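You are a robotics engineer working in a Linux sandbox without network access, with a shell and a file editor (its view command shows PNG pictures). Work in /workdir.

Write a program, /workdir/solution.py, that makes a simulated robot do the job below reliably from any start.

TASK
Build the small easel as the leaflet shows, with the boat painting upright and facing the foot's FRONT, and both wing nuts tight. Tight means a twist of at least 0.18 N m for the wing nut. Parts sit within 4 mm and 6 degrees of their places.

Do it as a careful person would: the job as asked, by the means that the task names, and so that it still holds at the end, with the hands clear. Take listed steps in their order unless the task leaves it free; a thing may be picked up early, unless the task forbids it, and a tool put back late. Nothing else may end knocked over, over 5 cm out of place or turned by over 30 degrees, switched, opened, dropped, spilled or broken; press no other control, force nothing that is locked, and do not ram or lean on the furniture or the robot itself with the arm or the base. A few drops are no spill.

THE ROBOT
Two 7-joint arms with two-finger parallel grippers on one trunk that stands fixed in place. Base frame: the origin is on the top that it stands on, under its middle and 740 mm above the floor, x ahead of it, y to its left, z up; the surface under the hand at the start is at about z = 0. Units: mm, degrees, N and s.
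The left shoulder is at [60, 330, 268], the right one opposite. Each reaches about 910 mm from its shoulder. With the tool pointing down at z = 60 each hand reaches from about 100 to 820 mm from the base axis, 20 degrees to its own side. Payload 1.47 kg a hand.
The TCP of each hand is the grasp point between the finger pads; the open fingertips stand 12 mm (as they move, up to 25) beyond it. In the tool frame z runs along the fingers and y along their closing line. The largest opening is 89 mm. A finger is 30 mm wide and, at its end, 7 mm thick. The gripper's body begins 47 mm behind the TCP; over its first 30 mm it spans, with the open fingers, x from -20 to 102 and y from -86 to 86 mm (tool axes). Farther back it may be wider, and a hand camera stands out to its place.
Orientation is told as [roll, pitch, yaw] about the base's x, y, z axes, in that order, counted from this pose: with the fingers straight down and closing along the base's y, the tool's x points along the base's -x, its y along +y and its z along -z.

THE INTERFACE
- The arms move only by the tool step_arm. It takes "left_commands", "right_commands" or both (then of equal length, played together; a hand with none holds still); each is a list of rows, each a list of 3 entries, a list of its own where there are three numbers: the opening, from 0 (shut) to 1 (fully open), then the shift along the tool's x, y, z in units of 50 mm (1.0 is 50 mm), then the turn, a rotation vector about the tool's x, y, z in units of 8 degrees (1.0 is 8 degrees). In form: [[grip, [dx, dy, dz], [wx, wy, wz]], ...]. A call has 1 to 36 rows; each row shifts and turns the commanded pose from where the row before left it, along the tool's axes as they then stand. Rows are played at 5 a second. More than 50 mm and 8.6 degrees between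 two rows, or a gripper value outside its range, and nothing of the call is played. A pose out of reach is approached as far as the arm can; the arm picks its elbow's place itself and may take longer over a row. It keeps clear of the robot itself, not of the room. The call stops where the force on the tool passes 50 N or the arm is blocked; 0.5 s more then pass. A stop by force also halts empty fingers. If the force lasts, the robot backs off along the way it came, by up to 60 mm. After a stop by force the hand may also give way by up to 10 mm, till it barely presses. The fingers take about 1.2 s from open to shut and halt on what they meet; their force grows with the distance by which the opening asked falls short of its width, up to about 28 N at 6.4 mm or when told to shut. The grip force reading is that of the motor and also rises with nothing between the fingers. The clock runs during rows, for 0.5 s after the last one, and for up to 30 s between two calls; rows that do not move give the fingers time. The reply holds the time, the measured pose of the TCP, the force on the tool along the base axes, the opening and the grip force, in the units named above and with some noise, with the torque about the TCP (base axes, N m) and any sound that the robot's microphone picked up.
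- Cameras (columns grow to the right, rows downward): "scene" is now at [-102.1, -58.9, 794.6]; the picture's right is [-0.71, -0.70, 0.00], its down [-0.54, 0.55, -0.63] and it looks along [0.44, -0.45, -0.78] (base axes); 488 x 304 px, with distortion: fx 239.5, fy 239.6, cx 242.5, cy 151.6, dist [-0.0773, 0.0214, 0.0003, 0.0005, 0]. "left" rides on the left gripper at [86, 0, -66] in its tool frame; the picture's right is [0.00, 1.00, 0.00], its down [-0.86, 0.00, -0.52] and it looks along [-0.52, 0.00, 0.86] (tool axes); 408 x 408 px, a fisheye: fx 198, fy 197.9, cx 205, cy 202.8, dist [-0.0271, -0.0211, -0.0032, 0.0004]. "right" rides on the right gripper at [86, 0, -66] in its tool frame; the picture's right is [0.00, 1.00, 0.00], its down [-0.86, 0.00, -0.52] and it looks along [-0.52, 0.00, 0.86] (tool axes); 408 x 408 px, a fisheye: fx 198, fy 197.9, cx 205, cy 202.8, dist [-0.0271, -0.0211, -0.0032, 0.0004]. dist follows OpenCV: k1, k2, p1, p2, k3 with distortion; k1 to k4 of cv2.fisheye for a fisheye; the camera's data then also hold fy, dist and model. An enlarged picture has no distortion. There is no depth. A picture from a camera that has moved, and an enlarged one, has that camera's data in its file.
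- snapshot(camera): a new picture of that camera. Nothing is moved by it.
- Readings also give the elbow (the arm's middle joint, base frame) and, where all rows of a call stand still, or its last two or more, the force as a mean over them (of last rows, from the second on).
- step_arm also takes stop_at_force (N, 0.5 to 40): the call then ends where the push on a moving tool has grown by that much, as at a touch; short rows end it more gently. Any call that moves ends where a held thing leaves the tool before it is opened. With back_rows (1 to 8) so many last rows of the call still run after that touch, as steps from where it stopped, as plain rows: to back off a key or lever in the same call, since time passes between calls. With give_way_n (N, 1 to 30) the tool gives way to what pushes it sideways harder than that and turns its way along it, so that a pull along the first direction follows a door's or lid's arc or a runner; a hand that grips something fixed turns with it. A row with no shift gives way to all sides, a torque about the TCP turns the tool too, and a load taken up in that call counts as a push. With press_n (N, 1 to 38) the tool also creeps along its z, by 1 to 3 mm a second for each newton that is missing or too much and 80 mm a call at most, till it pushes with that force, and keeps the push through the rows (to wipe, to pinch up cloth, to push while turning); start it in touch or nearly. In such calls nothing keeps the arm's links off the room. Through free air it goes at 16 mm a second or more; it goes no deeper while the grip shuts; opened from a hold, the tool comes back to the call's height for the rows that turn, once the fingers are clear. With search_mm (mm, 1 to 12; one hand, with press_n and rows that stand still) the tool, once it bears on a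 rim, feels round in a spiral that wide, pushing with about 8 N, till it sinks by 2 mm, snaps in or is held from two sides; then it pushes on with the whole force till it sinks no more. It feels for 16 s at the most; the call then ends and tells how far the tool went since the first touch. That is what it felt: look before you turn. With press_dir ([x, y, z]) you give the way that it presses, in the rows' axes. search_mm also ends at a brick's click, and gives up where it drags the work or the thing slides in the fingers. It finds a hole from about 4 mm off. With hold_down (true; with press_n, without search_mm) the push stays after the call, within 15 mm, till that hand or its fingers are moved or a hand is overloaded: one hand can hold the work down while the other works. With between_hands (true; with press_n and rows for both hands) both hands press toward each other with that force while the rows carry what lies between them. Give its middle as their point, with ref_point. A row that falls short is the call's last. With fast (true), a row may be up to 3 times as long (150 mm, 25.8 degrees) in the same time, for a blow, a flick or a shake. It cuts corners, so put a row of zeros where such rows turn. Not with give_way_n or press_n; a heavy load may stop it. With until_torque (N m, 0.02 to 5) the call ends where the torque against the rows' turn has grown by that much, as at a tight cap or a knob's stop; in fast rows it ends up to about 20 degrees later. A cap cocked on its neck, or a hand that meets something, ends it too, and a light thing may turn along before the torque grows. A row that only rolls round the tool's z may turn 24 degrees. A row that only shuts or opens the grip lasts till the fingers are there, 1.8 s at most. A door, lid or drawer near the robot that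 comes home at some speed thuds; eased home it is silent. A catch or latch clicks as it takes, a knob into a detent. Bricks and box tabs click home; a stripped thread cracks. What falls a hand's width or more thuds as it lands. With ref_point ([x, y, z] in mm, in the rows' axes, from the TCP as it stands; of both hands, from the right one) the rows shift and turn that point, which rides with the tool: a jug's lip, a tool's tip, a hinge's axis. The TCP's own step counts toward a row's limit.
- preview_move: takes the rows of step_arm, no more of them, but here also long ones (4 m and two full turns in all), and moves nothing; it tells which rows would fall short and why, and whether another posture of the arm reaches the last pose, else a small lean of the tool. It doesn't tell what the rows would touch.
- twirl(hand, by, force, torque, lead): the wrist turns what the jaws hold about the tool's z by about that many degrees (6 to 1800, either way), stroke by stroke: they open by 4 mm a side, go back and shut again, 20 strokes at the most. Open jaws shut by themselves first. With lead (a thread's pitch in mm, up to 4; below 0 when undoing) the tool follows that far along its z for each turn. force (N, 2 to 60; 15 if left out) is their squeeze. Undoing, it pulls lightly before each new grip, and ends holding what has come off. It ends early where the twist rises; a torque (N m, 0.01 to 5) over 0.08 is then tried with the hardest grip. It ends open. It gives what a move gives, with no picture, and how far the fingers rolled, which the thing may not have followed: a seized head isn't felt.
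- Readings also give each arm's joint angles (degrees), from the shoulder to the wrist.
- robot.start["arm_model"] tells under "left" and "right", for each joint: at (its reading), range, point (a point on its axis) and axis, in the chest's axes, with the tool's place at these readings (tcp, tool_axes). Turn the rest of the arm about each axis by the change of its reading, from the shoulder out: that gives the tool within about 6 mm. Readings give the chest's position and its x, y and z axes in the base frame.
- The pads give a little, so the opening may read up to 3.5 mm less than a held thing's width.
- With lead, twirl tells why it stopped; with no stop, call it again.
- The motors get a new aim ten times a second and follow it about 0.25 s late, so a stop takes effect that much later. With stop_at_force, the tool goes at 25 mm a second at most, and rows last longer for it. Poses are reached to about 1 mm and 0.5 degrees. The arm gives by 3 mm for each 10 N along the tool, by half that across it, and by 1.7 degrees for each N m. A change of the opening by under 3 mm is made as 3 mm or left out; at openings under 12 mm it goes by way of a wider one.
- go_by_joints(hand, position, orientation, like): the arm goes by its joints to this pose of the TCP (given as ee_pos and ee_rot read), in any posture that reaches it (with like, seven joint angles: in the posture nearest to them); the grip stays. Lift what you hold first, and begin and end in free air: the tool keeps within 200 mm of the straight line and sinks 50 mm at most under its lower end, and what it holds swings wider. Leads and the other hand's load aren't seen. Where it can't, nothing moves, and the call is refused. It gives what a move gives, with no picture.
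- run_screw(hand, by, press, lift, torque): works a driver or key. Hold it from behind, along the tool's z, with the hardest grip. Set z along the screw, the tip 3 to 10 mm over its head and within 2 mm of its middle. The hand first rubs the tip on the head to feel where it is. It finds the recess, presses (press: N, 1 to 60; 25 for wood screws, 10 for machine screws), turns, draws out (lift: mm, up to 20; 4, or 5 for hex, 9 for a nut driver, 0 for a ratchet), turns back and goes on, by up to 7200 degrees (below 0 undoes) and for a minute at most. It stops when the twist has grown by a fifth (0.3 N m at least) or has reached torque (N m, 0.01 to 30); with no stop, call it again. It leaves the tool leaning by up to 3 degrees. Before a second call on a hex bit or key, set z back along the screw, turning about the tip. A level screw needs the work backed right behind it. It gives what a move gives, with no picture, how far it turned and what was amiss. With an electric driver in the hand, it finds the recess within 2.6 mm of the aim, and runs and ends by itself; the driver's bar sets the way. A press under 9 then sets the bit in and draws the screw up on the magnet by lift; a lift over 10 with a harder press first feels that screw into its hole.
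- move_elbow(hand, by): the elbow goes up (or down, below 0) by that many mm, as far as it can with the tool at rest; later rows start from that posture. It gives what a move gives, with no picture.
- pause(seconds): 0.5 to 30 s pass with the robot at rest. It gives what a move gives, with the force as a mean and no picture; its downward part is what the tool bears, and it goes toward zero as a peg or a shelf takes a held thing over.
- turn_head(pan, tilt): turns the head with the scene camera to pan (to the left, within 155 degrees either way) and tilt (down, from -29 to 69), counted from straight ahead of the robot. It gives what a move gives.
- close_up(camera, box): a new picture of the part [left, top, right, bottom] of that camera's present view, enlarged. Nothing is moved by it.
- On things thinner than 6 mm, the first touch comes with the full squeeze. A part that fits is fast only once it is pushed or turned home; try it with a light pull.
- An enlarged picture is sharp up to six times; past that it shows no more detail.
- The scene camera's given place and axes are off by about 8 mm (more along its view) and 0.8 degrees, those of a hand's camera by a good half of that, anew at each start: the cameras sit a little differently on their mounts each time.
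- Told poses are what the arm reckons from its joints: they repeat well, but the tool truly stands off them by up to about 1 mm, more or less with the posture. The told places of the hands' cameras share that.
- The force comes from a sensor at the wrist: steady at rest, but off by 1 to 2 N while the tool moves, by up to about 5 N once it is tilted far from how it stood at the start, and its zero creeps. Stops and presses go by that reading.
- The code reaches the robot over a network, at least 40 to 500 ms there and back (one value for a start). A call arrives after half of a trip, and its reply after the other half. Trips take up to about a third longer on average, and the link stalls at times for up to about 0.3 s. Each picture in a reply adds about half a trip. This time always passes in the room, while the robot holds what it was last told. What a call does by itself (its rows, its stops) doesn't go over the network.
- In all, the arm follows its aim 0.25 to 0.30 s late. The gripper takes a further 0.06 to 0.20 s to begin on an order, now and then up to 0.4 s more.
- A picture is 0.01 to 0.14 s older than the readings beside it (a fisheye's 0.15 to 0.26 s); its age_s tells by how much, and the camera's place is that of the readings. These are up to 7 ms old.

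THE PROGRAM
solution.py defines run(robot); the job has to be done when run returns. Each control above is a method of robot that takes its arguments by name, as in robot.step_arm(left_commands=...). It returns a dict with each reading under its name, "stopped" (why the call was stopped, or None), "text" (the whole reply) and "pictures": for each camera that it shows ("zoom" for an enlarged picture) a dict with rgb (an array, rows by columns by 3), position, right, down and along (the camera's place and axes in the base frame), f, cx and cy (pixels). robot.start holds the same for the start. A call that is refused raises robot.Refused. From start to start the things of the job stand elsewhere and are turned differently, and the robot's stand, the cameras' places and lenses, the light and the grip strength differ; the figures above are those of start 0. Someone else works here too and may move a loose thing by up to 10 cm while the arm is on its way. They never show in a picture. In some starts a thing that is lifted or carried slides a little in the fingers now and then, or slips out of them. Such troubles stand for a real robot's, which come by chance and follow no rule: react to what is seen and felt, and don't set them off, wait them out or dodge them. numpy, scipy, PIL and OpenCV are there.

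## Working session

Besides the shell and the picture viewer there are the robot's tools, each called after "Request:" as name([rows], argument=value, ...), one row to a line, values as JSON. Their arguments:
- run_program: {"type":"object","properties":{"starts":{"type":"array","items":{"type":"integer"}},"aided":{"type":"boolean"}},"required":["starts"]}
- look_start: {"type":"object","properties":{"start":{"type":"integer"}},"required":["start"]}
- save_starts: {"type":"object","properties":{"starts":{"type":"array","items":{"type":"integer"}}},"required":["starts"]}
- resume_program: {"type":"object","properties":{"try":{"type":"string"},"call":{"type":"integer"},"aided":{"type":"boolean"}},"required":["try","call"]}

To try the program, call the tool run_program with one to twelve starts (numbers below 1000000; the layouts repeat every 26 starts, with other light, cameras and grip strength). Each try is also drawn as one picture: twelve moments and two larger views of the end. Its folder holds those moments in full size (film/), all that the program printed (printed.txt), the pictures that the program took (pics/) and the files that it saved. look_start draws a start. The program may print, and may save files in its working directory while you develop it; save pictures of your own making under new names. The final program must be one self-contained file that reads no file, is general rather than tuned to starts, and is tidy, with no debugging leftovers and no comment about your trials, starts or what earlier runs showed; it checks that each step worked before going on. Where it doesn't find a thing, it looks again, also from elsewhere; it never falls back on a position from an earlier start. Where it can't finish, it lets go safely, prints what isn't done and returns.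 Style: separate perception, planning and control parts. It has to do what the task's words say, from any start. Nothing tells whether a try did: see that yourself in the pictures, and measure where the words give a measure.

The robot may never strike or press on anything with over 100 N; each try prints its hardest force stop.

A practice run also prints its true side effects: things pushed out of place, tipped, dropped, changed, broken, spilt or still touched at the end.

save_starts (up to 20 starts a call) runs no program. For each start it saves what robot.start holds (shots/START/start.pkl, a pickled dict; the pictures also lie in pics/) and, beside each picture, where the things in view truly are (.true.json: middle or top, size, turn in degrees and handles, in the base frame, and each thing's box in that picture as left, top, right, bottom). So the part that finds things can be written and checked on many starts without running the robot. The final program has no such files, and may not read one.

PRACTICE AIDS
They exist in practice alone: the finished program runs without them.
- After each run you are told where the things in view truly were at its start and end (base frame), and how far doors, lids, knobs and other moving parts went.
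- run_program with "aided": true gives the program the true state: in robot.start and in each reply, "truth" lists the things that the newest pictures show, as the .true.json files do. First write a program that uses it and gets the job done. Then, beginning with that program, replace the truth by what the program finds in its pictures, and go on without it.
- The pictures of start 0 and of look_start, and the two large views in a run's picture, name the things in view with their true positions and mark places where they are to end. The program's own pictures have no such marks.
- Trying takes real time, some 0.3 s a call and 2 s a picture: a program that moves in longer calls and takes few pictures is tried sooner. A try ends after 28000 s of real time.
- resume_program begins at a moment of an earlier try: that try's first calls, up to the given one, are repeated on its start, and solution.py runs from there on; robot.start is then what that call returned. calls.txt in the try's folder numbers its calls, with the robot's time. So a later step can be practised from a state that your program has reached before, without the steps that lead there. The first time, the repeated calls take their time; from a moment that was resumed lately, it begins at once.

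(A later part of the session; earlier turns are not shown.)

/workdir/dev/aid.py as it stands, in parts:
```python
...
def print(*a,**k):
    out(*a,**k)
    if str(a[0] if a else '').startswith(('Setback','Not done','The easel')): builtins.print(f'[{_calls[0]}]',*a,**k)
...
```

View /workdir/runs/065_start181/n067_sight.jpg

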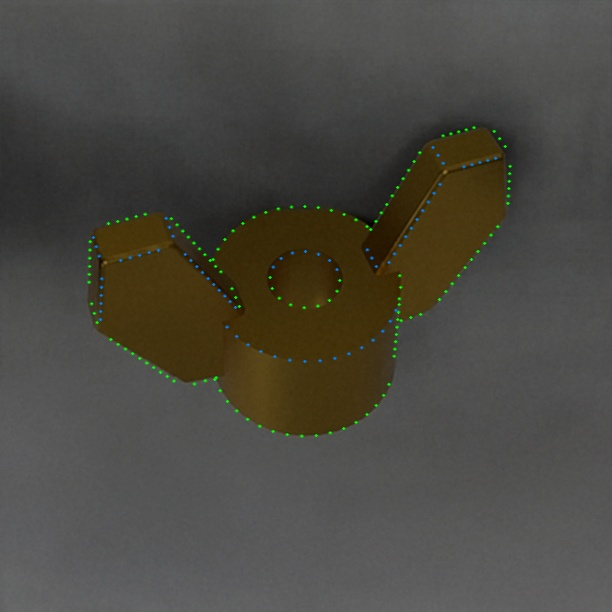

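```bash
cd /workdir/dev; sed -n 1,227p src/c_catalogue.py; tail -20 ../runs/065_start181/calls.txt | cut -c1-200
```

```text
# ======================================================================================
# The catalogue. A part's frame is that of the built easel: x right, y back, z up.
# ======================================================================================

CAMERA = pose((86, 0, -66), np.c_[Y, unit([-0.8565, 0, -0.5162]), unit([-0.5162, 0, 0.8565])])
WIDEST = 88.8


def fingertip_depth(opening):
    """How far the fingertips stand beyond the TCP; they swing on links 55 mm long."""
    return np.sqrt(55 ** 2 - (opening / 2 - 8.9) ** 2) - 30


@functools.lru_cache(maxsize=None)
def hand_shape(opening):
    tip, pad = fingertip_depth(opening), opening / 2
    hand = Shape()
    for side in (1, -1):
        hand.add_solid(box_corners(box(-16, 16, side * pad, side * (pad + 7), tip - 48, tip)))
        hand.add_solid(box_corners(box(-16, 16, side * pad, side * (pad + 13), tip - 48, tip - 12)))
        hand.add_solid(box_corners(box(-16, 16, side * (pad + 4), side * (pad + 19), tip - 54, tip - 36)))
        hand.add_solid(box_corners(box(-8, 8, side * (pad + 10), side * (56 + 0.35 * opening), -85, tip - 45)))
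    return hand.add_solid(box_corners(box(-26, 26, -54, 54, -80, -44)))


@functools.lru_cache(maxsize=None)
def hand_boxes(opening):
    """The room that the fingers, the gripper's body, its camera and the wrist take."""
    body = [box(-35, 35, -54, 54, -180, -80), box(-62, -35, -18, 18, -120, -78),
            box(70, 106, -14, 14, -100, -58), box(30, 80, -4.5, 4.5, -126, -80)]
    return hand_shape(opening).boxes + Boxes.of(body) + Boxes.of([box(-10, 10, -10, 10, -270, -200)], radius=34)


@dataclass
class Grasp:
    """The tool's pose in the part's frame, the part's width between the pads, and how poor a hold it is."""

    tool: np.ndarray
    width: float
    cost: float
    closes: bool = True


def pinches(points, across, width, leans, depths, cost=0.0, asides=(0,)):
    """Grasps that close along `across` on each point, the better ones first in each list.

    The tool points down, but for its lean about the closing line, which raises the camera.
    The fingertips end a depth beyond the point, and their middle lies aside of it.
    """
    grasps = []
    for (a, point), (b, lean), (c, depth), (d, aside), side in itertools.product(
            *map(enumerate, (points, leans, depths, asides)), (1, -1)):
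        closing = side * unit(across)
        down = -Z if abs(closing[2]) < 0.5 else Y
        tool = pose(point, np.c_[np.cross(closing, down), closing, down]) @ turn(Y, lean)
        grasps.append(Grasp(tool @ shift(x=aside, z=depth - fingertip_depth(width)), width, cost + a + b + c + d))
    return grasps


def by_a_corner(x, y, z, width, lean, corner, cost):
    """Grasps that close along x and lean toward y or -y.

    The fingertips' lower corner (1) or upper corner (-1) lies at the point.
    """
    return [grasp for side, sense in itertools.product((1, -1), (1, -1))
            for grasp in pinches([(x, side * y, z)], X, width, [sense * lean], [0], cost, [16 * sense * corner])
            if grasp.tool[1, 2] * side > 0]


def along_x(offsets, y, z):
    return [(x, y, z) for x in offsets]


@dataclass(eq=False)
class Kind:
    """A kind of thing."""

    name: str
    shape: Shape
    rests: list = field(default_factory=lambda: [np.eye(4)])    # turns in which it can lie, the usual one first
    twins: list = field(default_factory=lambda: [np.eye(4)])    # turns that leave it the same
    places: list = field(default_factory=list)                  # its poses in the foot's frame
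    grasps: list = field(default_factory=list)                  # for building it in
    carries: list = field(default_factory=list)                 # further grasps, for moving it on the table
    pulls: list = field(default_factory=list)                   # grasps and hooks for pulling it over the table
    rolled: list = field(default_factory=list)                  # grasps across a long part that lies the wrong way up
    ends: list = field(default_factory=list)                    # grasps on its ends, for the hand that rolls it over
    travel: float = 0.0                                         # how far above its place it is free of the easel
    stand_off: float = 0.0                                      # how far in front of that it waits
    play: tuple = (0.6, 0.6)                                    # how widely to feel for its place, along tool x and y

    @property
    def least_support(self):
        """How much of its outline must show; more of a thing of wood than of a pale or shiny one."""
        return 0.7 if self in WOODEN else 0.55

    def waiting(self, target):
        """The pose in which it waits before it is lowered to the target."""
        return shift(z=self.travel + 22) @ target @ shift(y=-self.stand_off)

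    def resting(self, x, y, yaw, rest=0):
        """The pose in which it lies on the table with its middle over (x, y)."""
        turned = turn(Z, yaw) @ self.rests[rest] @ pose(-self.shape.middle)
        return shift(x, y, -self.lowest(turned)) @ turned

    def likeness(self, rest):
        """In how many turns about the vertical it is the same, in this rest."""
        up = self.rests[rest][2, :3]
        return sum(np.allclose(up @ twin[:3, :3], up) for twin in self.twins)

    def lowest(self, T):
        return apply(T, self.shape.corners)[:, 2].min()

    def level(self, T):
        """The pose in which it lies flat, if this one is all but that; else this one."""
        up = max(((rest @ twin)[2, :3] for rest in self.rests for twin in self.twins), key=lambda axis: axis @ T[2, :3])
        middle, axis = pose(apply(T, self.shape.middle)), np.cross(T[:3, :3] @ up, Z)
        flat = middle @ turn(unit(axis), np.degrees(np.arcsin(min(np.linalg.norm(axis), 1)))) @ inverse(middle) @ T
        return flat if np.abs(apply(flat - T, self.shape.corners)).max() < 3 else T


HALF_TURN = [np.eye(4), turn(Z, 180)]
ON_FACE, ON_BACK, UPSIDE_DOWN = turn(X, 90), turn(X, -90), turn(X, 180)
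SPAN, UPRIGHT_Y = 70, -5
IN_HOLDER = 8               # how high the painting stands in its holder
PITCH, THREAD = 1.0, 5.0    # how far a wing nut sinks in a turn, and in all
LEANS = (0, 15, -15, 30, -30)


def rollable(kind):
    """Give a long part, which lies along x in all its rests, the grasps for rolling it over."""
    size = np.ptp(kind.shape.corners, axis=0)
    for rest in range(1, len(kind.rests)):
        lying = kind.resting(0, 0, 0, rest)
        width = np.ptp(apply(lying, kind.shape.corners)[:, 1])
        across = pinches(along_x((0, 25, -25), 0, 0), Y, width, LEANS, (-2.5, -7, -11))
        across += pinches(along_x(np.array([0.35, -0.35]) * size.max(), 0, 0), Y, width, (30, -30), (-4, -9, -14), 9)
        kind.rolled += [replace(grasp, tool=twin @ inverse(lying) @ grasp.tool)
                        for grasp in across for twin in kind.twins]
    for inward in np.outer((1, -1), np.eye(3)[size.argmax()]):
        tips = pose(kind.shape.middle - inward * (size.max() / 2 - 40), np.c_[np.cross(Y, inward), Y, inward])
        kind.ends.append(Grasp(tips @ shift(z=-fingertip_depth(size[1])), size[1], 0))
    return kind


def make_foot():
    shape = Shape().add_blocks(
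        both_sides(box(54, 86, -85, 85, 0, 28), box(54, 86, -45, -21, 28, 44)) + [box(-54, 54, -70.5, -45, 7, 28)],
        both_sides(box(61.8, 78.2, -12.2, 2.2, 6, 28), box(54, 86, 46.5, 63.5, 15.5, 28)))
    shape.add_print(np.array([[-30, -67, 28], [30, -67, 28], [30, -49, 28], [-30, -49, 28]]), Z)
    by_an_end = [grasp for x, lean in itertools.product((-SPAN, SPAN), (5, 20, 35))
                 for grasp in by_a_corner(x, -73.5, 4 + 32 * np.sin(np.radians(lean)), 32, lean, -1, lean / 20)]
    return Kind('foot', shape, pulls=by_an_end)


def make_rail():
    shape = Shape().add_blocks([box(-86, 86, -8, 8, 12, 26), box(-53.5, 53.5, -8, 8, 0, 12)])
    return Kind('back rail', shape, [np.eye(4), ON_FACE, UPSIDE_DOWN], HALF_TURN, [shift(0, 55, 3.5)],
                pinches(along_x((0, 20, -20), 0, 14), Y, 16, LEANS, (10, 5, 0)),
                pinches(along_x((45, -45, 70, -70), 0, 18), Y, 16, LEANS, (8,), 4), travel=28, play=(0.3, 0.45))


def make_upright():
    shape = Shape().add_blocks([box(-14, 14, -7, 7, 22, 38)])
    shape.add_hull(np.vstack([box_corners(box(-8, 8, -7, 7, 1.5, 22)), box_corners(box(-6.6, 6.6, -5.6, 5.6, 0, 1))]))
    shape.add_hull(np.vstack([box_corners(box(-10, 10, -7, 7, 38, 210.5)), box_corners(box(-7, 7, -4, 4, 211, 214))]))
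    shape.drop_edges(lambda x, y, z: np.isin(z, (22, 38)) & (np.abs(x) < 10) & (np.abs(y) < 7))
    shape.warm = False
    shape.add_cylinder(3, 214, 237, rims=(1,)).add_circle(2.05, 238, 1)

    def by_the_shaft(leans):
        points = [(0, 0, z) for z in (100, 120, 80, 140, 160)]
        depths = (5 - 16 * np.abs(np.cos(np.radians(leans)))) / np.abs(np.sin(np.radians(leans)))
        return [grasp for cost, (lean, depth) in enumerate(zip(leans, depths))
                for grasp in pinches(points, X, 20, [lean], [depth], cost)]

    rests = [turn(Y, 90) @ turn(Z, -90), turn(Y, 90)]
    return Kind('upright', shape, rests, HALF_TURN, [shift(x, UPRIGHT_Y, 6) for x in (-SPAN, SPAN)],
                by_the_shaft((-55, -45, -65, -75, -90)), by_the_shaft((-90, 90, 110, -110, 70)), travel=22)


def make_ledge():
    shape = Shape().add_blocks([box(-135, 135, -27, 27, 0, 12)], both_sides(box(59.3, 80.7, 5.3, 20.7, 0, 12)))
    lip = box(-85, 85, -19.5, -13.5, 12, 18), box(-85, 85, -17, -16, 19, 21)
    shape.add_hull(np.vstack([box_corners(part) for part in lip]))
    for x in (-113, 113):
        shape.add_circle(15.5, 12, 1, -1, x, -3)

    def across(offsets, leans):
        return [grasp for x, lean in itertools.product(offsets, leans)
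                for grasp in pinches(along_x((x, -x), 0, 6), Y, 54, [lean], [4 - abs(lean) / 3.6],
                                     x / 40 + abs(lean) / 15)]

    hooks = [replace(grasp, closes=False) for x, lean in itertools.product((0, 25, -25, 50, -50), (30, 42, 54))
             for grasp in by_a_corner(x, 32 + 9 * np.tan(np.radians(lean)), 3, 66, lean, 1, lean / 20 + abs(x) / 25)]
    astride = pinches([(0, 0, 6)], Y, 54, (0,), (4.5,), asides=(17,))
    return Kind('ledge', shape, [shift(), UPSIDE_DOWN, ON_FACE, ON_BACK], places=[shift(0, -18, 44)],
                grasps=astride + pinches([(0, -16.5, 12.6)], Y, 6, (0,), (0,), 9),
                carries=across((0, 25), LEANS), pulls=hooks + across((60, 110), LEANS), travel=200)


def make_painting():
    shape = Shape(warm=False).add_blocks([box(-80, 80, -8, 8, 0, 120)])
    grasps = pinches(along_x((0, 15, -15, 30, -30), 0, 110), Y, 16, (0, -10, 10, -20, 20, -30, 30), (12, 6))
    return Kind('painting', shape, [np.eye(4), ON_BACK, ON_FACE], places=[shift(0, -21.5, 56)], grasps=grasps,
                travel=12, stand_off=28, play=(0.2, 0.9))


def make_clamp():
    shape = Shape().add_blocks([box(-95, 95, -23, 23, 8, 22), box(-40, 40, -21, -17, 0, 8), box(-40, 40, 2, 6, 0, 8)],
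                               both_sides(box(59.3, 80.7, 1.3, 16.7, 8, 22)))
    return Kind('canvas clamp', shape, [shift(), UPSIDE_DOWN, ON_FACE, ON_BACK], places=[shift(0, -14, 168)],
                grasps=pinches(along_x((0, 15, -15), 0, 15), Y, 46, LEANS, (10, 5)),
                carries=pinches(along_x((45, -45, 75, -75), 0, 15), Y, 46, LEANS, (7,), 4), travel=76)


def make_head_rail():
    shape = Shape().add_blocks([box(-92, 92, -12, 12, 0, 12)])
    for x in (-SPAN, SPAN):
        shape.add_circle(4, 12, 1, -1, x).add_circle(4, 0, -1, -1, x)
    return Kind('head rail', shape, [np.eye(4), ON_FACE], HALF_TURN, [shift(0, UPRIGHT_Y, 221)],
                pinches(along_x((0, 20, -20), 0, 6), Y, 24, LEANS, (4.5, 0, -4)),
                pinches(along_x((45, -45, 75, -75), 0, 6), Y, 24, LEANS, (4.5, 0), 4), travel=24)


811 1455.6 s snapshot
812 1456.0 s close_up
813 1467.1 s go_by_joints
814 1468.9 s go_by_joints
815 1470.8 s go_by_joints
816 1472.8 s go_by_joints
817 1474.4 s step_arm
818 1475.6 s pause
819 1475.9 s snapshot
820 1476.3 s close_up
821 1477.8 s step_arm
822 1479.4 s step_arm
823 1480.7 s pause
824 1482.7 s step_arm
825 1484.0 s pause
826 1484.3 s close_up
827 1486.3 s step_arm
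828 1487.6 s pause
829 1489.4 s step_arm
830 1490.8 s step_arm
```

```bash
cd /workdir/dev; python - <<'E'
import glob,re
for f in sorted(glob.glob('/workdir/runs/0[56]*/log.txt')):
    best=[]
    for l in open(f):
        m=re.match(r'\s+(wing nut|dipper cup) sup ([\d.]+) merit ([\d.]+)',l)
        if m: best.append((float(m[3]),float(m[2])))
        m=re.match(r'\[(\d+)\] fallen (wing nut|dipper cup) (.*)',l)
        if m: print(f.split('/')[3],m[1],m[2],max(best) if best else None,m[3][:70])
        if re.match(r'\[\d+\] fallen',l): best=[]
E
```

```text
055_start0 995 wing nut None 0.76 3 (array([496., -73.,  11.]), array([0., 0., 1.]))
055_start1 464 wing nut None 0.67 3 None
055_start1 476 wing nut None 0.66 2 None
055_start1 492 wing nut None 0.66 3 None
055_start1 508 wing nut None 0.65 3 None
055_start1 567 wing nut None 0.67 3 None
055_start1 580 wing nut None 0.67 2 None
055_start1 595 wing nut None 0.67 3 None
055_start1 612 wing nut None 0.66 3 None
055_start1 729 wing nut None 0.69 3 None
055_start1 744 wing nut None 0.67 3 None
055_start1 761 wing nut None 0.67 3 None
055_start1 773 wing nut None 0.66 2 None
055_start1 833 wing nut None 0.68 3 None
055_start1 845 wing nut None 0.67 2 None
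055_start1 860 wing nut None 0.66 3 None
055_start1 877 wing nut None 0.66 3 None
055_start1 944 wing nut None 0.68 3 None
055_start1 956 wing nut None 0.68 2 None
055_start1 971 wing nut None 0.67 3 None
055_start1 987 wing nut None 0.66 3 None
055_start1 1068 wing nut None 0.67 3 None
055_start1 1085 wing nut None 0.67 3 None
055_start1 1102 wing nut None 0.66 3 None
055_start1 1114 wing nut None 0.66 2 None
055_start1 1170 wing nut None 0.68 3 None
055_start1 1182 wing nut None 0.68 2 None
055_start1 1197 wing nut None 0.67 3 None
055_start1 1214 wing nut None 0.67 3 None
055_start1 1282 wing nut None 0.69 3 None
055_start1 1294 wing nut None 0.68 2 None
055_start1 1309 wing nut None 0.68 3 None
055_start1 1326 wing nut None 0.67 3 None
055_start1 1406 wing nut None 0.7 3 None
055_start1 1421 wing nut None 0.68 3 None
055_start1 1438 wing nut None 0.67 3 None
055_start1 1450 wing nut None 0.66 2 None
055_start1 1509 wing nut None 0.68 3 None
055_start1 1524 wing nut None 0.67 3 None
055_start1 1537 wing nut None 0.67 2 None
055_start1 1553 wing nut None 0.66 3 None
055_start1 1673 wing nut None 0.7 3 None
055_start1 1689 wing nut None 0.67 3 None
055_start1 1703 wing nut None 0.67 3 None
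055_start1 1715 wing nut None 0.66 2 None
055_start1 1783 wing nut None 0.67 3 None
055_start1 1795 wing nut None 0.67 2 None
055_start1 1810 wing nut None 0.66 3 None
055_start1 1827 wing nut None 0.66 3 None
055_start1 1890 wing nut None 0.68 2 None
055_start1 1906 wing nut None 0.68 3 None
055_start1 1920 wing nut None 0.67 3 None
055_start1 1937 wing nut None 0.66 3 None
055_start1 2019 wing nut None 0.67 3 None
055_start1 2036 wing nut None 0.67 3 None
055_start1 2053 wing nut None 0.67 3 None
055_start1 2065 wing nut None 0.66 2 None
055_start1 2121 wing nut None 0.68 3 None
055_start1 2133 wing nut None 0.68 2 None
055_start1 2148 wing nut None 0.67 3 None
055_start1 2165 wing nut None 0.67 3 None
055_start1 2232 wing nut None 0.68 3 None
055_start1 2244 wing nut None 0.68 2 None
055_start1 2259 wing nut None 0.68 3 None
055_start1 2276 wing nut None 0.67 3 None
055_start1 2358 wing nut None 0.69 3 None
055_start1 2373 wing nut None 0.69 3 None
055_start1 2385 wing nut None 0.67 2 None
055_start1 2402 wing nut None 0.67 3 None
055_start1 2462 wing nut None 0.67 3 None
055_start1 2477 wing nut None 0.67 3 None
055_start1 2492 wing nut None 0.67 3 None
055_start1 2504 wing nut None 0.67 2 None
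055_start1 2622 wing nut None 0.69 3 None
055_start1 2638 wing nut None 0.67 3 None
055_start1 2655 wing nut None 0.67 3 None
055_start1 2667 wing nut None 0.67 2 None
055_start1 2735 wing nut None 0.67 3 None
055_start1 2747 wing nut None 0.67 2 None
055_start1 2762 wing nut None 0.66 3 None
055_start1 2779 wing nut None 0.65 3 None
055_start1 2844 wing nut None 0.68 2 None
055_start1 2860 wing nut None 0.68 3 None
055_start1 2874 wing nut None 0.67 3 None
055_start1 2891 wing nut None 0.66 3 None
056_start0 1466 dipper cup None 0.85 3 (array([ 400., -176.,   19.]), array([0.02, 0.98, 0.18]))
056_start1 149 wing nut None 0.69 3 (array([284.,  29.,   7.]), array([-0.  ,  0.86, -0.51]))
057_start0 1538 dipper cup (0.519, 0.91) 0.73 3 (array([ 232., -294.,   19.]), array([0.04, 0.98, 0.2 ]))
058_start149 721 dipper cup (0.697, 0.95) 0.8 3 (array([487.,   2.,  16.]), array([0., 0., 1.]))
058_start153 853 dipper cup (0.618, 0.95) 0.63 2 (array([ 484., -129.,   16.]), array([-0.,  0.,  1.]))
058_start157 168 wing nut (0.68, 0.99) 0.61 3 (array([274.,  61.,  11.]), array([-0.,  0.,  1.]))
058_start157 686 wing nut (0.69, 0.98) 0.56 3 (array([294., 138.,  11.]), array([0., 0., 1.]))
064_start170 774 dipper cup (0.628, 0.87) 0.75 3 (array([501.,  68.,  16.]), array([-0., -0.,  1.]))
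064_start171 212 wing nut (0.606, 0.87) 0.8 3 (array([317.,  78.,   8.]), array([ 0.35,  0.94, -0.  ]))
064_start171 267 wing nut (0.558, 0.88) 0.62 3 (array([296.,  74.,  11.]), array([-0.,  0.,  1.]))
064_start177 844 dipper cup (0.497, 0.76) 0.82 2 (array([519., -53.,  16.]), array([-0., -0.,  1.]))
064_start177 907 dipper cup (0.514, 0.85) 0.79 2 (array([519., -53.,  16.]), array([-0.,  0.,  1.]))
065_start181 177 wing nut (0.295, 0.68) 0.76 3 (array([317., -10.,   7.]), array([-0.  ,  0.86, -0.51]))
065_start181 327 wing nut (0.395, 0.66) 0.18 2 (array([280., 134.,   8.]), array([-0.2 ,  0.98, -0.05]))
065_start181 795 wing nut (0.612, 0.96) 0.73 3 (array([284., 136.,   8.]), array([ 0.35,  0.94, -0.  ]))
065_start185 875 dipper cup None 0.62 2 None
065_start185 901 dipper cup None 0.77 2 None
065_start185 916 dipper cup None 0.74 2 None
065_start185 928 dipper cup None 0.72 2 None
065_start185 937 dipper cup None 0.67 1 None
065_start185 957 dipper cup None 0.37 0 None
065_start185 974 dipper cup None 0.33 3 None
065_start185 990 dipper cup None 0.32 3 None
065_start185 1001 dipper cup None 0.32 2 None
065_start185 1020 dipper cup None 0.28 0 None
065_start185 1031 dipper cup None 0.28 1 None
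065_start185 1041 dipper cup None 0.26 1 None
065_start185 1058 dipper cup None 0.23 2 None
065_start188 807 dipper cup (0.76, 0.9) 0.83 1 (array([ 128., -124.,   16.]), array([ 0., -0.,  1.]))
```

```bash
cd /workdir/dev; grep -v 'sup .* merit\|^    \[\|stroke\|tighten\|socket\|hold#' ../runs/065_start185/log.txt | cut -c1-200 | sed -n '1,200p' | grep -v 'sight#\|closed\|confirm' | head -90
```

```text
calib 7 [-4.44 -0.31  6.   -0.43 -0.1   0.1  -1.15  6.46 -4.06 -0.04 -0.07 -0.1 ] [0.4 0.5 0.4 0.6 0.6 1.  0.3] [np.float64(0.93), np.float64(0.94), np.float64(0.99), np.float64(0.96), np.float64(0.98
[112] plan back rail 0.0 0.15 38 [ 31.   4.   0. 139.   0.  37.  -6.] [-13.  16.   0. 122.  -0.  41.  14.]
[145] dip 1 0 0.31
[150] down [-0.27 -0.51  0.13 -0.01 -0.01 -0.07] [ 0.  -0.1  0.1] [ 0.03 -0.01  0.  ]
[151] SLID#5 back rail sup 1.00 n 52 [ 0.17 -0.15  0.69 -0.02 -0.14  0.01]
[156] plan upright 0 0.26 42 [-24.  50.   0.  74.  43.  52. -96.] [ 18.  31.   0.  94. -35.  99. -36.]
Setback: the arm was stopped on its way: stopped (right hand): the held thing left the tool; the commanded pose is now the measured one.
[172] SETBACK the arm was stopped on its way: stopped (right hand): the held thing left the tool; the commanded pose is now the measured one stopped (right hand): the held thing left the tool; the com
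[209] fallen upright 0.85 3 (array([ 725., -387.,    7.]), array([-0., -1.,  0.]))
final back rail 8 0.77 1045 [ 0.2  0.3  0.3 -0.   0.1 -0. ] False
[229] move ledge True 4.51 [-23.  68.   0.  52.  23.  20. -30.]
[243] pulled [0.8 0.  0.7] 88.9
[248] move ledge False 3.31 [-16.  65.   0.  46. -32.  64.  87.]
[271] SLID#14 ledge sup 0.80 n 279 [ 0.47 -0.48  4.54 -0.01 -2.13 -0.12]
[275] put [-0.55  0.09 -0.25  0.01  0.17  0.02] [ 0.   0.  -1.2]
[280] plan upright 0 1.48 34 [-12.  40.   0.  91.  48.  44. -99.] [-30.   4.   0. 135.  64.  66.  46.]
[313] down [ 0.32  0.5   0.21 -0.04 -0.09  0.2 ] [-0.3 -0.1 -0.7] [ 0.16 -0.07  0.07]
[319] plan upright 0 0.48 42 [-19.  38.   0.  94.  50.  41. -98.] [ 10.  56.   0.  53. -42. 106. -51.]
[351] down [ 0.39  0.27 -0.14 -0.03 -0.03 -0.07] [ 0.  -0.3 -0.4] [-0.2   0.08 -0.04]
[357] plan ledge 0.0 1.03 76 [ 76.  16.   0. 124.   0.  40.  -4.] [-6. 11.  0. 93.  0. 76. 21.]
[391] SLID#32 ledge sup 0.84 n 413 [-0.37 -0.29  2.91  0.08  1.37 -0.  ]
[397] down [ 0.6   0.39 -0.52  0.22 -0.03  0.17] [ 1.8 -0.1 -1.2] [-0.06 -0.03  0.  ]
[403] plan painting 1.0 1.92 38 [ -6. -29.   0. 152.  11.  61.  71.] [-4. 20.  0. 92.  4. 77. 22.]
resync 1.18 0.17
[441] down [-0.47 -0.15 -0.45  0.18  0.16  0.08] [-0.1 -0.3 -0.3] [ 0.06 -0.05  0.  ]
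[447] plan canvas clamp 0.0 0.16 68 [ 15.  14.   0. 126.  -0.  40. -25.] [-6.  7.  0. 97.  0. 75. 21.]
[476] SLID#45 canvas clamp sup 0.98 n 100 [-0.48  0.01  1.1   0.03  0.78 -0.03]
[481] down [-1.05 -0.7  -1.28 -0.02  0.78 -0.04] [-1.1  0.2  2.6] [-0.08 -0.29  0.01]
[489] plan head rail 0.0 0.12 46 [ 26.  14.   0. 125.   0.  40. -13.] [-7.  7.  0. 98.  0. 75. 21.]
resync 1.2 0.12
[523] down [ 1.03  0.37 -0.19 -0.11 -0.07  0.05] [ 0.2 -0.3 -0.4] [ 0.02 -0.03  0.01]
[529] plan wing nut 0.0 0.69 26 [ 41.  18.   0. 118.   0.  44. -16.] [ -4.  -6.   0. 111.   0.  75. -96.]
[560] down [-0.2   0.53  0.38  0.02 -0.14  0.07] [-0.4 -0.2 -0.2] [ 0.09 -0.04  0.01]
[639] plan wing nut 0.0 0.79 26 [ 47.  -0.   0. 143.   0.  38.  -7.] [ -9.  21.   0.  78.   0.  81. -82.]
[672] down [-0.11  0.19  1.04  0.03 -0.06 -0.25] [-0.8 -0.2 -0.4] [ 0.04 -0.04  0.02]
final head rail 6 0.96 910 [ 0.8 -0.5  0.2 -0.   0.1  0.7] False
final back rail 6 0.81 546 [ 0.5 -0.1 -0.4 -0.   0.2 -0.1] False
final canvas clamp 6 0.93 1040 [ 0.2  0.1  0.1 -0.   0.1 -0.1] False
final upright 6 0.9 536 [ 0.2  0.3 -0.1  0.2  0.2 -0.2] False
final ledge 6 0.9 1894 [ 0.2  0.3  0.3 -0.   0.1 -0. ] False
final painting 6 0.85 447 [-0.2  0.1  0.7 -0.2  0.1  0. ] False
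final wing nut 6 0.89 935 [-0.1 -0.5 -5.4 -0.   0.  90.6] False
final wing nut 6 0.9 971 [ 0.7 -0.3 -5.   0.   0.  68. ] False
final upright 6 0.9 582 [-0.4 -0.3 -0.1  0.1  0.1 -0.3] False
[774] plan dipper cup 1.0 1.38 59 [ 62.  11.   0. 131. -51.  35. -75.] [ 14.  -2.   0. 141. -44.  46. -65.]
[803] down [-0.53  0.35  0.19  0.02 -0.17  0.01] [-0.5 -0.2 -0.5] [-0.02 -0.06  0.05]
[809] plan dipper cup 1.0 2.55 59 [ 57.  11.   0. 126.  -1.  74.  -2.] [-19.  63.   0.  38.  22.  99.  49.]
[834] SLID#76 dipper cup sup 0.91 n 133 [-6.55  0.34  0.27  0.41  5.85 -0.06]
resync 4.33 3.67
resync 4.15 3.17
resync 4.45 3.06
Setback: the arm falls short of its aim.
[841] SETBACK the arm falls short of its aim None [ 684.1 -446.1  105. ] 34.6
[875] fallen dipper cup 0.62 2 None
Setback: there is no free way for the arm.
[875] SETBACK there is no free way for the arm None [ 664.8 -719.2  193. ] 88.9
[901] fallen dipper cup 0.77 2 None
[916] fallen dipper cup 0.74 2 None
[928] fallen dipper cup 0.72 2 None
[937] fallen dipper cup 0.67 1 None
[957] fallen dipper cup 0.37 0 None
[974] fallen dipper cup 0.33 3 None
[990] fallen dipper cup 0.32 3 None
[1001] fallen dipper cup 0.32 2 None
[1020] fallen dipper cup 0.28 0 None
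[1031] fallen dipper cup 0.28 1 None
[1041] fallen dipper cup 0.26 1 None
[1058] fallen dipper cup 0.23 2 None
final head rail 6 0.95 900 [ 0.7  0.9  0.3 -0.1  0.1  0.6] False
final back rail 6 0.79 577 [ 0.2  0.  -0.1 -0.1 -0.1  0. ] False
final canvas clamp 6 0.93 1129 [ 0.1  0.8  0.1 -0.   0.1 -0.4] False
final upright 6 0.94 536 [ 0.2  0.4 -0.1 -0.   0.2 -0.2] False
final ledge 6 0.83 1356 [ 0.3  0.4  0.5 -0.1  0.1 -0.3] False
final painting 6 0.87 369 [-0.1 -0.6 -0.   0.   0.1 -0.9] False
final wing nut 6 0.9 981 [-0.   1.  -5.4 -0.   0.  91.2] False
final wing nut 6 0.89 965 [ 0.8  1.1 -5.1 -0.   0.  68. ] False
final dipper cup 6 0.73 462 [ 0.7 -0.8 -0.   0.1  0.1 -0. ] False
final upright 6 0.85 608 [-0.1 -0.2  0.2 -0.3  0.  -0.2] False
final dipper cup 6 0.86 477 [ 0.8  0.4 -1.   0.   0.1 -0. ] False
final head rail 6 0.97 941 [ 0.7  1.   0.4 -0.   0.1  0.7] False
final back rail 6 0.78 599 [ 0.2  0.1  0.2 -0.1 -0.1  0.1] False
final canvas clamp 6 0.93 1119 [ 0.2  0.8  0.2 -0.   0.1 -0.3] False
final upright 6 0.94 632 [ 0.4  0.5  0.6 -0.1  0.1 -0.1] False
final ledge 6 0.89 1223 [ 0.4  0.3  0.6 -0.1  0.1 -0.3] False
final painting 6 0.89 433 [-0.3  0.1  0.  -0.   0.1 -0.4] False
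final wing nut 6 0.82 828 [ 0.   0.9 -5.4 -0.   0.  91.4] False
final wing nut 6 0.88 968 [ 0.8  1.1 -5.  -0.   0.  67.8] False
final dipper cup 6 0.74 468 [ 0.8 -0.8  0.1  0.1  0.1 -0. ] False
final upright 6 0.87 619 [-0.3 -0.1 -0.1 -0.2  0.1 -0.2] False
final dipper cup 6 0.8 473 [ 0.8  0.5 -0.6 -0.   0.   0. ] False
```

```bash
cd /workdir/dev; cat src/h_control.py; sed -n 825,845p ../runs/065_start185/calls.txt; ls ../runs/065_start185/ | grep -v '^n0' ; ls ../runs/065_start185/pics | wc -l;  cat src/f_kinematics.py
```

```text
# ======================================================================================
# Control, part 1: one arm, its jaws and its camera
# ======================================================================================

class Setback(Exception):
    """A move or a step did not go as it should."""


class Arm:
    ROWS_A_CALL = 36

    def __init__(self, robot, hand):
        self.robot, self.hand = robot, hand
        self.readings = robot.start
        self.chain = Chain(robot.start, hand)
        self.lens = View(robot.start['pictures'][hand])
        self.gains = white_balance(self.lens.rgb)
        self.mount = np.eye(4)
        self.grip = 1.0
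        self.at_rest = True
        self.aim = self.tool

    def _read(self, name):
        return np.array(self.readings[f'{self.hand}_{name}'], float)

    @property
    def tool(self):
        turned = Rotation.from_euler('xyz', self._read('ee_rot'), degrees=True).as_matrix()
        return pose(self._read('ee_pos'), turned @ TOOL_DOWN)

    @property
    def posture(self):
        return self._read('joint angles')

    @property
    def roll(self):
        return self.chain.roll(self.posture)

    @property
    def opening(self):
        return float(self._read('gripper_width'))

    @property
    def force(self):
        return self._read('contact_force')

    @property
    def torque(self):
        return self._read('ft_torque')

    def _move(self, control, **arguments):
        """Returns why the move was stopped, or None."""
        self.readings = control(**arguments)
        self.at_rest = False
        return self.readings['stopped']

    def rest(self):
        if not self.at_rest:
            self.readings = self.robot.pause(seconds=0.5)
            self.at_rest = True

    def row(self, motion=np.eye(4)):
        return [self.grip, (motion[:3, 3] / 50).tolist(), (rotation_vector(motion) / 8).tolist()]

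    def play(self, rows, **options):
        for first in range(0, len(rows), self.ROWS_A_CALL):
            commands = {f'{self.hand}_commands': rows[first:first + self.ROWS_A_CALL]}
            stopped = self._move(self.robot.step_arm, **commands, **options)
            if stopped:
                return stopped
        return None

    def follow(self, poses, **options):
        """Lead the tool through the poses, from the pose last aimed at, which is finer than the arm's steps."""
        poses = [self.aim] + list(poses)
        stopped = self.play([self.row(inverse(a) @ b) for a, b in zip(poses, poses[1:])], **options)
        self.aim = poses[-1]
        if stopped:
            way = np.vstack([line(a, b, 0.2) for a, b in zip(poses, poses[1:])])
            misses = np.linalg.norm((way - self.tool)[:, :3] * [30, 30, 30, 1], axis=(1, 2))
            self.aim = way[misses.argmin()] if misses.min() < 1.5 else self.tool
        return stopped

    def glide(self, goal, step=20.0, **options):
        """Move the tool in a straight line, `step` mm a row at most."""
        distance, angle = apart(self.aim, goal)
        count = int(max(distance / step, angle / 6)) + 1
        return self.follow([between(self.aim, goal, (k + 1) / count) for k in range(count)], **options)

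    def hold_at(self, goal):
        """Bring the tool to rest at a nearby pose in free air, as closely as the arm can."""
        for _ in range(3):
            if self.glide(goal, step=10):
                raise Setback('the hand met something')
            self.rest()
            distance, angle = apart(self.tool, goal)
            if distance < 1.0 and angle < 0.6:
                return
            print('resync', round(distance, 2), round(angle, 2))  # DEV
            self.aim = self.tool
        if distance > 2.5 or angle > 1.5:
            raise Setback('the arm falls short of its aim')

    def swing(self, posture):
        """Go by the joints, in pieces short enough for the way to be the planned one."""
        start = self.posture
        pieces = int(np.max(np.abs(posture - start) / [35, 30, 35, 35, 60, 50, 100])) + 1
        for first, last in itertools.pairwise(np.linspace(start, posture, pieces + 1)):
            tools = self.chain.forward(np.linspace(first, last, int(np.abs(last - first).max() / 2.5) + 2))[0]
            angles = Rotation.from_matrix(tools[-1, :3, :3] @ TOOL_DOWN).as_euler('xyz', degrees=True)
            before, self.aim = self.aim, tools[-1]
            try:
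                stopped = self._move(self.robot.go_by_joints, hand=self.hand, position=tools[-1, :3, 3].tolist(),
                                     orientation=angles.tolist(), like=last.tolist())
            except self.robot.Refused:
                print('REFUSED', first.round(), last.round())  # DEV
                self.aim = before
                stopped = self.follow(tools[1:])
            if stopped:
                self.aim = self.tool
                raise Setback(f'the arm was stopped on its way: {stopped}')

    def jaws(self, opening):
        self.grip = float(np.clip(opening / WIDEST, 0, 1))
        self.play([self.row()])

    def _view(self, picture):
        balanced = np.uint8(np.clip(picture['rgb'] * self.gains + 0.5, 0, 255))
        return View(dict(picture, rgb=balanced), self.mount, [(hand_shape(round(self.opening)), self.tool)])

    def snapshot(self):
        self.rest()
        return self._view(self.robot.snapshot(camera=self.hand)['pictures'][self.hand])

    def close_up(self, points, margin=8):
        """An enlarged picture of the part of the view where the points lie."""
        self.rest()
        pixels = self.lens.pixels(apply(inverse(self.tool @ CAMERA @ self.mount), points))
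        pixels = np.clip(pixels, 30, self.lens.size - 30)
        half = np.clip(np.ptp(pixels, axis=0).max() / 2 + margin, 30, 140)
        middle = np.clip((pixels.min(0) + pixels.max(0)) / 2, half + 8, self.lens.size - half - 8)
        frame = np.r_[middle - half, middle + half].round().astype(int).tolist()
        return self._view(self.robot.close_up(camera=self.hand, box=frame)['pictures']['zoom'])
825 1324.8 s go_by_joints
826 1327.0 s go_by_joints
827 1328.3 s go_by_joints
828 1330.3 s go_by_joints
829 1332.3 s go_by_joints
830 1333.5 s go_by_joints
831 1335.8 s step_arm
832 1337.1 s pause
833 1337.3 s close_up
834 1337.6 s close_up
835 1338.8 s step_arm
836 1339.9 s step_arm
837 1341.0 s pause
838 1342.0 s step_arm
839 1343.1 s pause
840 1344.0 s step_arm
841 1345.2 s pause
842 1346.1 s step_arm
843 1349.0 s step_arm
844 1350.3 s step_arm
845 1351.6 s step_arm
calls.txt
ck.pkl
film
film.png
k0209_fallen.pkl
k0229_inspect.pkl
k0774_inspect.pkl
k0875_fallen.pkl
k0901_fallen.pkl
k0916_fallen.pkl
k0928_fallen.pkl
k0937_fallen.pkl
k0957_fallen.pkl
k0974_fallen.pkl
k0990_fallen.pkl
k1001_fallen.pkl
k1020_fallen.pkl
k1031_fallen.pkl
k1041_fallen.pkl
k1058_fallen.pkl
k1074_inspect.pkl
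k1090_inspect.pkl
log.txt
pics
printed.txt
solution.py
508


# ======================================================================================
# Planning, part 1: the arm's kinematics
# ======================================================================================

class Chain:
    """Forward and inverse kinematics of one arm, for many postures at once."""

    def __init__(self, readings, hand):
        model = readings['arm_model'][hand]
        chest = pose(readings['chest position'], np.array(readings['chest axes']).T)
        self.reference = np.array(model['at'], float)
        self.limits = np.array(model['range'], float)
        self.points = apply(chest, model['point'])
        self.axes = unit(np.array(model['axis']) @ chest[:3, :3].T)
        tool_axes = Rotation.from_matrix(np.array(model['tool_axes']).T).as_matrix()
        self.tool = chest @ pose(model['tcp'], tool_axes)
        self.skew = np.array([np.cross(np.eye(3), axis) for axis in self.axes])
        self.shoulder = self.points[1]
        self.side = np.sign(self.axes[0, 2])

    def forward(self, postures):
        """The tool's poses, and each joint's place and axis."""
        angles = np.radians(np.atleast_2d(postures) - self.reference)
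        count = len(angles)
        R, t = np.tile(np.eye(3), (count, 1, 1)), np.zeros((count, 3))
        places, axes = np.empty((2, count, 7, 3))
        for k, (point, skew) in enumerate(zip(self.points, self.skew)):
            places[:, k], axes[:, k] = R @ point + t, R @ self.axes[k]
            a = angles[:, k, None, None]
            R = R @ (np.eye(3) + np.sin(a) * skew + (1 - np.cos(a)) * (skew @ skew))
            t = places[:, k] - R @ point
        tools = np.tile(np.eye(4), (count, 1, 1))
        tools[:, :3, :3], tools[:, :3, 3] = R @ self.tool[:3, :3], R @ self.tool[:3, 3] + t
        return tools, places, axes

    def solve(self, goals, seeds, rounds=40):
        """Postures near the seeds that reach the goals, the third joint kept; and which ones do."""
        q = np.atleast_2d(seeds).astype(float)
        goals = np.broadcast_to(goals, (len(q), 4, 4))
        error = np.zeros((len(q), 6))
        busy = np.arange(len(q))
        for _ in range(rounds):
            tools, places, axes = self.forward(q[busy])
            twist = Rotation.from_matrix(goals[busy, :3, :3] @ tools[:, :3, :3].transpose(0, 2, 1)).as_rotvec()
            error[busy] = np.c_[(goals[busy, :3, 3] - tools[:, :3, 3]) / 300, twist]
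            J = np.concatenate([np.cross(axes, tools[:, None, :3, 3] - places) / 300, axes], 2)
            J[:, 2] = 0
            size = np.linalg.norm(error[busy], axis=1)
            damping = (1e-4 + 0.05 * size ** 2)[:, None, None] * np.eye(6)
            step = J @ np.linalg.solve(J.transpose(0, 2, 1) @ J + damping, error[busy, :, None])
            q[busy] += np.degrees(np.clip(step[..., 0], -0.5, 0.5))
            busy = busy[size > 1e-4]
            if not len(busy):
                break
        return q, np.linalg.norm(error, axis=1) < 1e-3

    def links(self, postures):
        """The room that the links take; their housings and struts stand out to one side."""
        _, places, axes = self.forward(postures)
        shoulder, elbow, wrist = places[:, 1], places[:, 3], places[:, 5]
        upper, fore = (axes[:, k] * np.sign(np.sum(axes[:, k] * way, 1))[:, None]
                       for k, way in ((2, elbow - shoulder), (4, wrist - elbow)))
        inward = axes * self.side
        waist, knee, strut = shoulder + 135 * upper, wrist - 245 * fore, -68 * inward[:, 3]
        links = [(shoulder, shoulder + 75 * inward[:, 1]), (waist, waist - 60 * inward[:, 1]),
                 (waist, shoulder + 250 * upper),
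                 (elbow, elbow + strut), (elbow + strut, knee + strut), (knee + strut, knee), (knee, wrist),
                 (wrist - 110 * fore, wrist - 42 * inward[:, 5])]
        return capsules(*(np.concatenate(ends) for ends in zip(*links)), 48)

    def roll(self, posture):
        """The last joint's angle, counted so that it rises as the tool turns about its z."""
        tools, _, axes = self.forward(posture)
        return posture[6] * np.sign(axes[0, 6] @ tools[0, :3, 2])

    def slack(self, postures):
        """How far each posture is from the nearest joint limit, the elbow's aside."""
        return np.delete(np.minimum(postures - self.limits[:, 0], self.limits[:, 1] - postures), 3, -1).min(-1)

    def seeds(self, goals, swivel=0.0):
        """Rough elbow-up postures for the goals, with the wrist bent either way."""
        goals = np.reshape(goals, (-1, 4, 4))
        wrists = goals[:, :3, 3] - 247 * goals[:, :3, 2] - self.shoulder
        side = self.side
        q = np.tile([0.0, 10, swivel, 100, 0, 60, 0], (len(goals), 1))
        q[:, 0] = side * np.degrees(np.arctan2(wrists[:, 1], wrists[:, 0])) - swivel
        span = np.clip(np.linalg.norm(wrists, axis=1), 150, 635)
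        q[:, 3] = 157 - 2 * np.degrees(np.arcsin(span / 650)) + 46
        q[:, 1] = 100 - np.degrees(np.arcsin(np.clip(wrists[:, 2] / span, -1, 1))) - 0.55 * q[:, 3]
        _, _, axes = self.forward(q)
        forearm, hinge, aim = side * axes[:, 4], axes[:, 5], goals[:, :3, 2]
        q[:, 4] = side * np.degrees(np.arctan2(np.sum(aim * hinge, 1), np.sum(aim * np.cross(hinge, forearm), 1)))
        q[:, 5] = np.degrees(np.arccos(np.clip(np.sum(aim * forearm, 1), -1, 1)))
        other = q.copy()
        other[:, 4] -= 180 * np.where(q[:, 4] > 0, 1, -1)
        other[:, 5] *= -1
        q = np.stack([q, other], 1).reshape(-1, 7)
        left = self.forward(q)[0][:, :3, :3].transpose(0, 2, 1) @ np.repeat(goals[:, :3, :3], 2, 0)
        q[:, 6] = side * np.degrees(np.arctan2(left[:, 1, 0], left[:, 0, 0]))
        return q

    def postures(self, goals, swivel=0.0):
        """For each goal two postures, and which of them reach it."""
        goals = np.reshape(goals, (-1, 4, 4))
        q, reached = self.solve(np.repeat(goals, 2, 0), self.seeds(goals, swivel))
        return ((q + 180) % 360 - 180).reshape(-1, 2, 7), reached.reshape(-1, 2)
```

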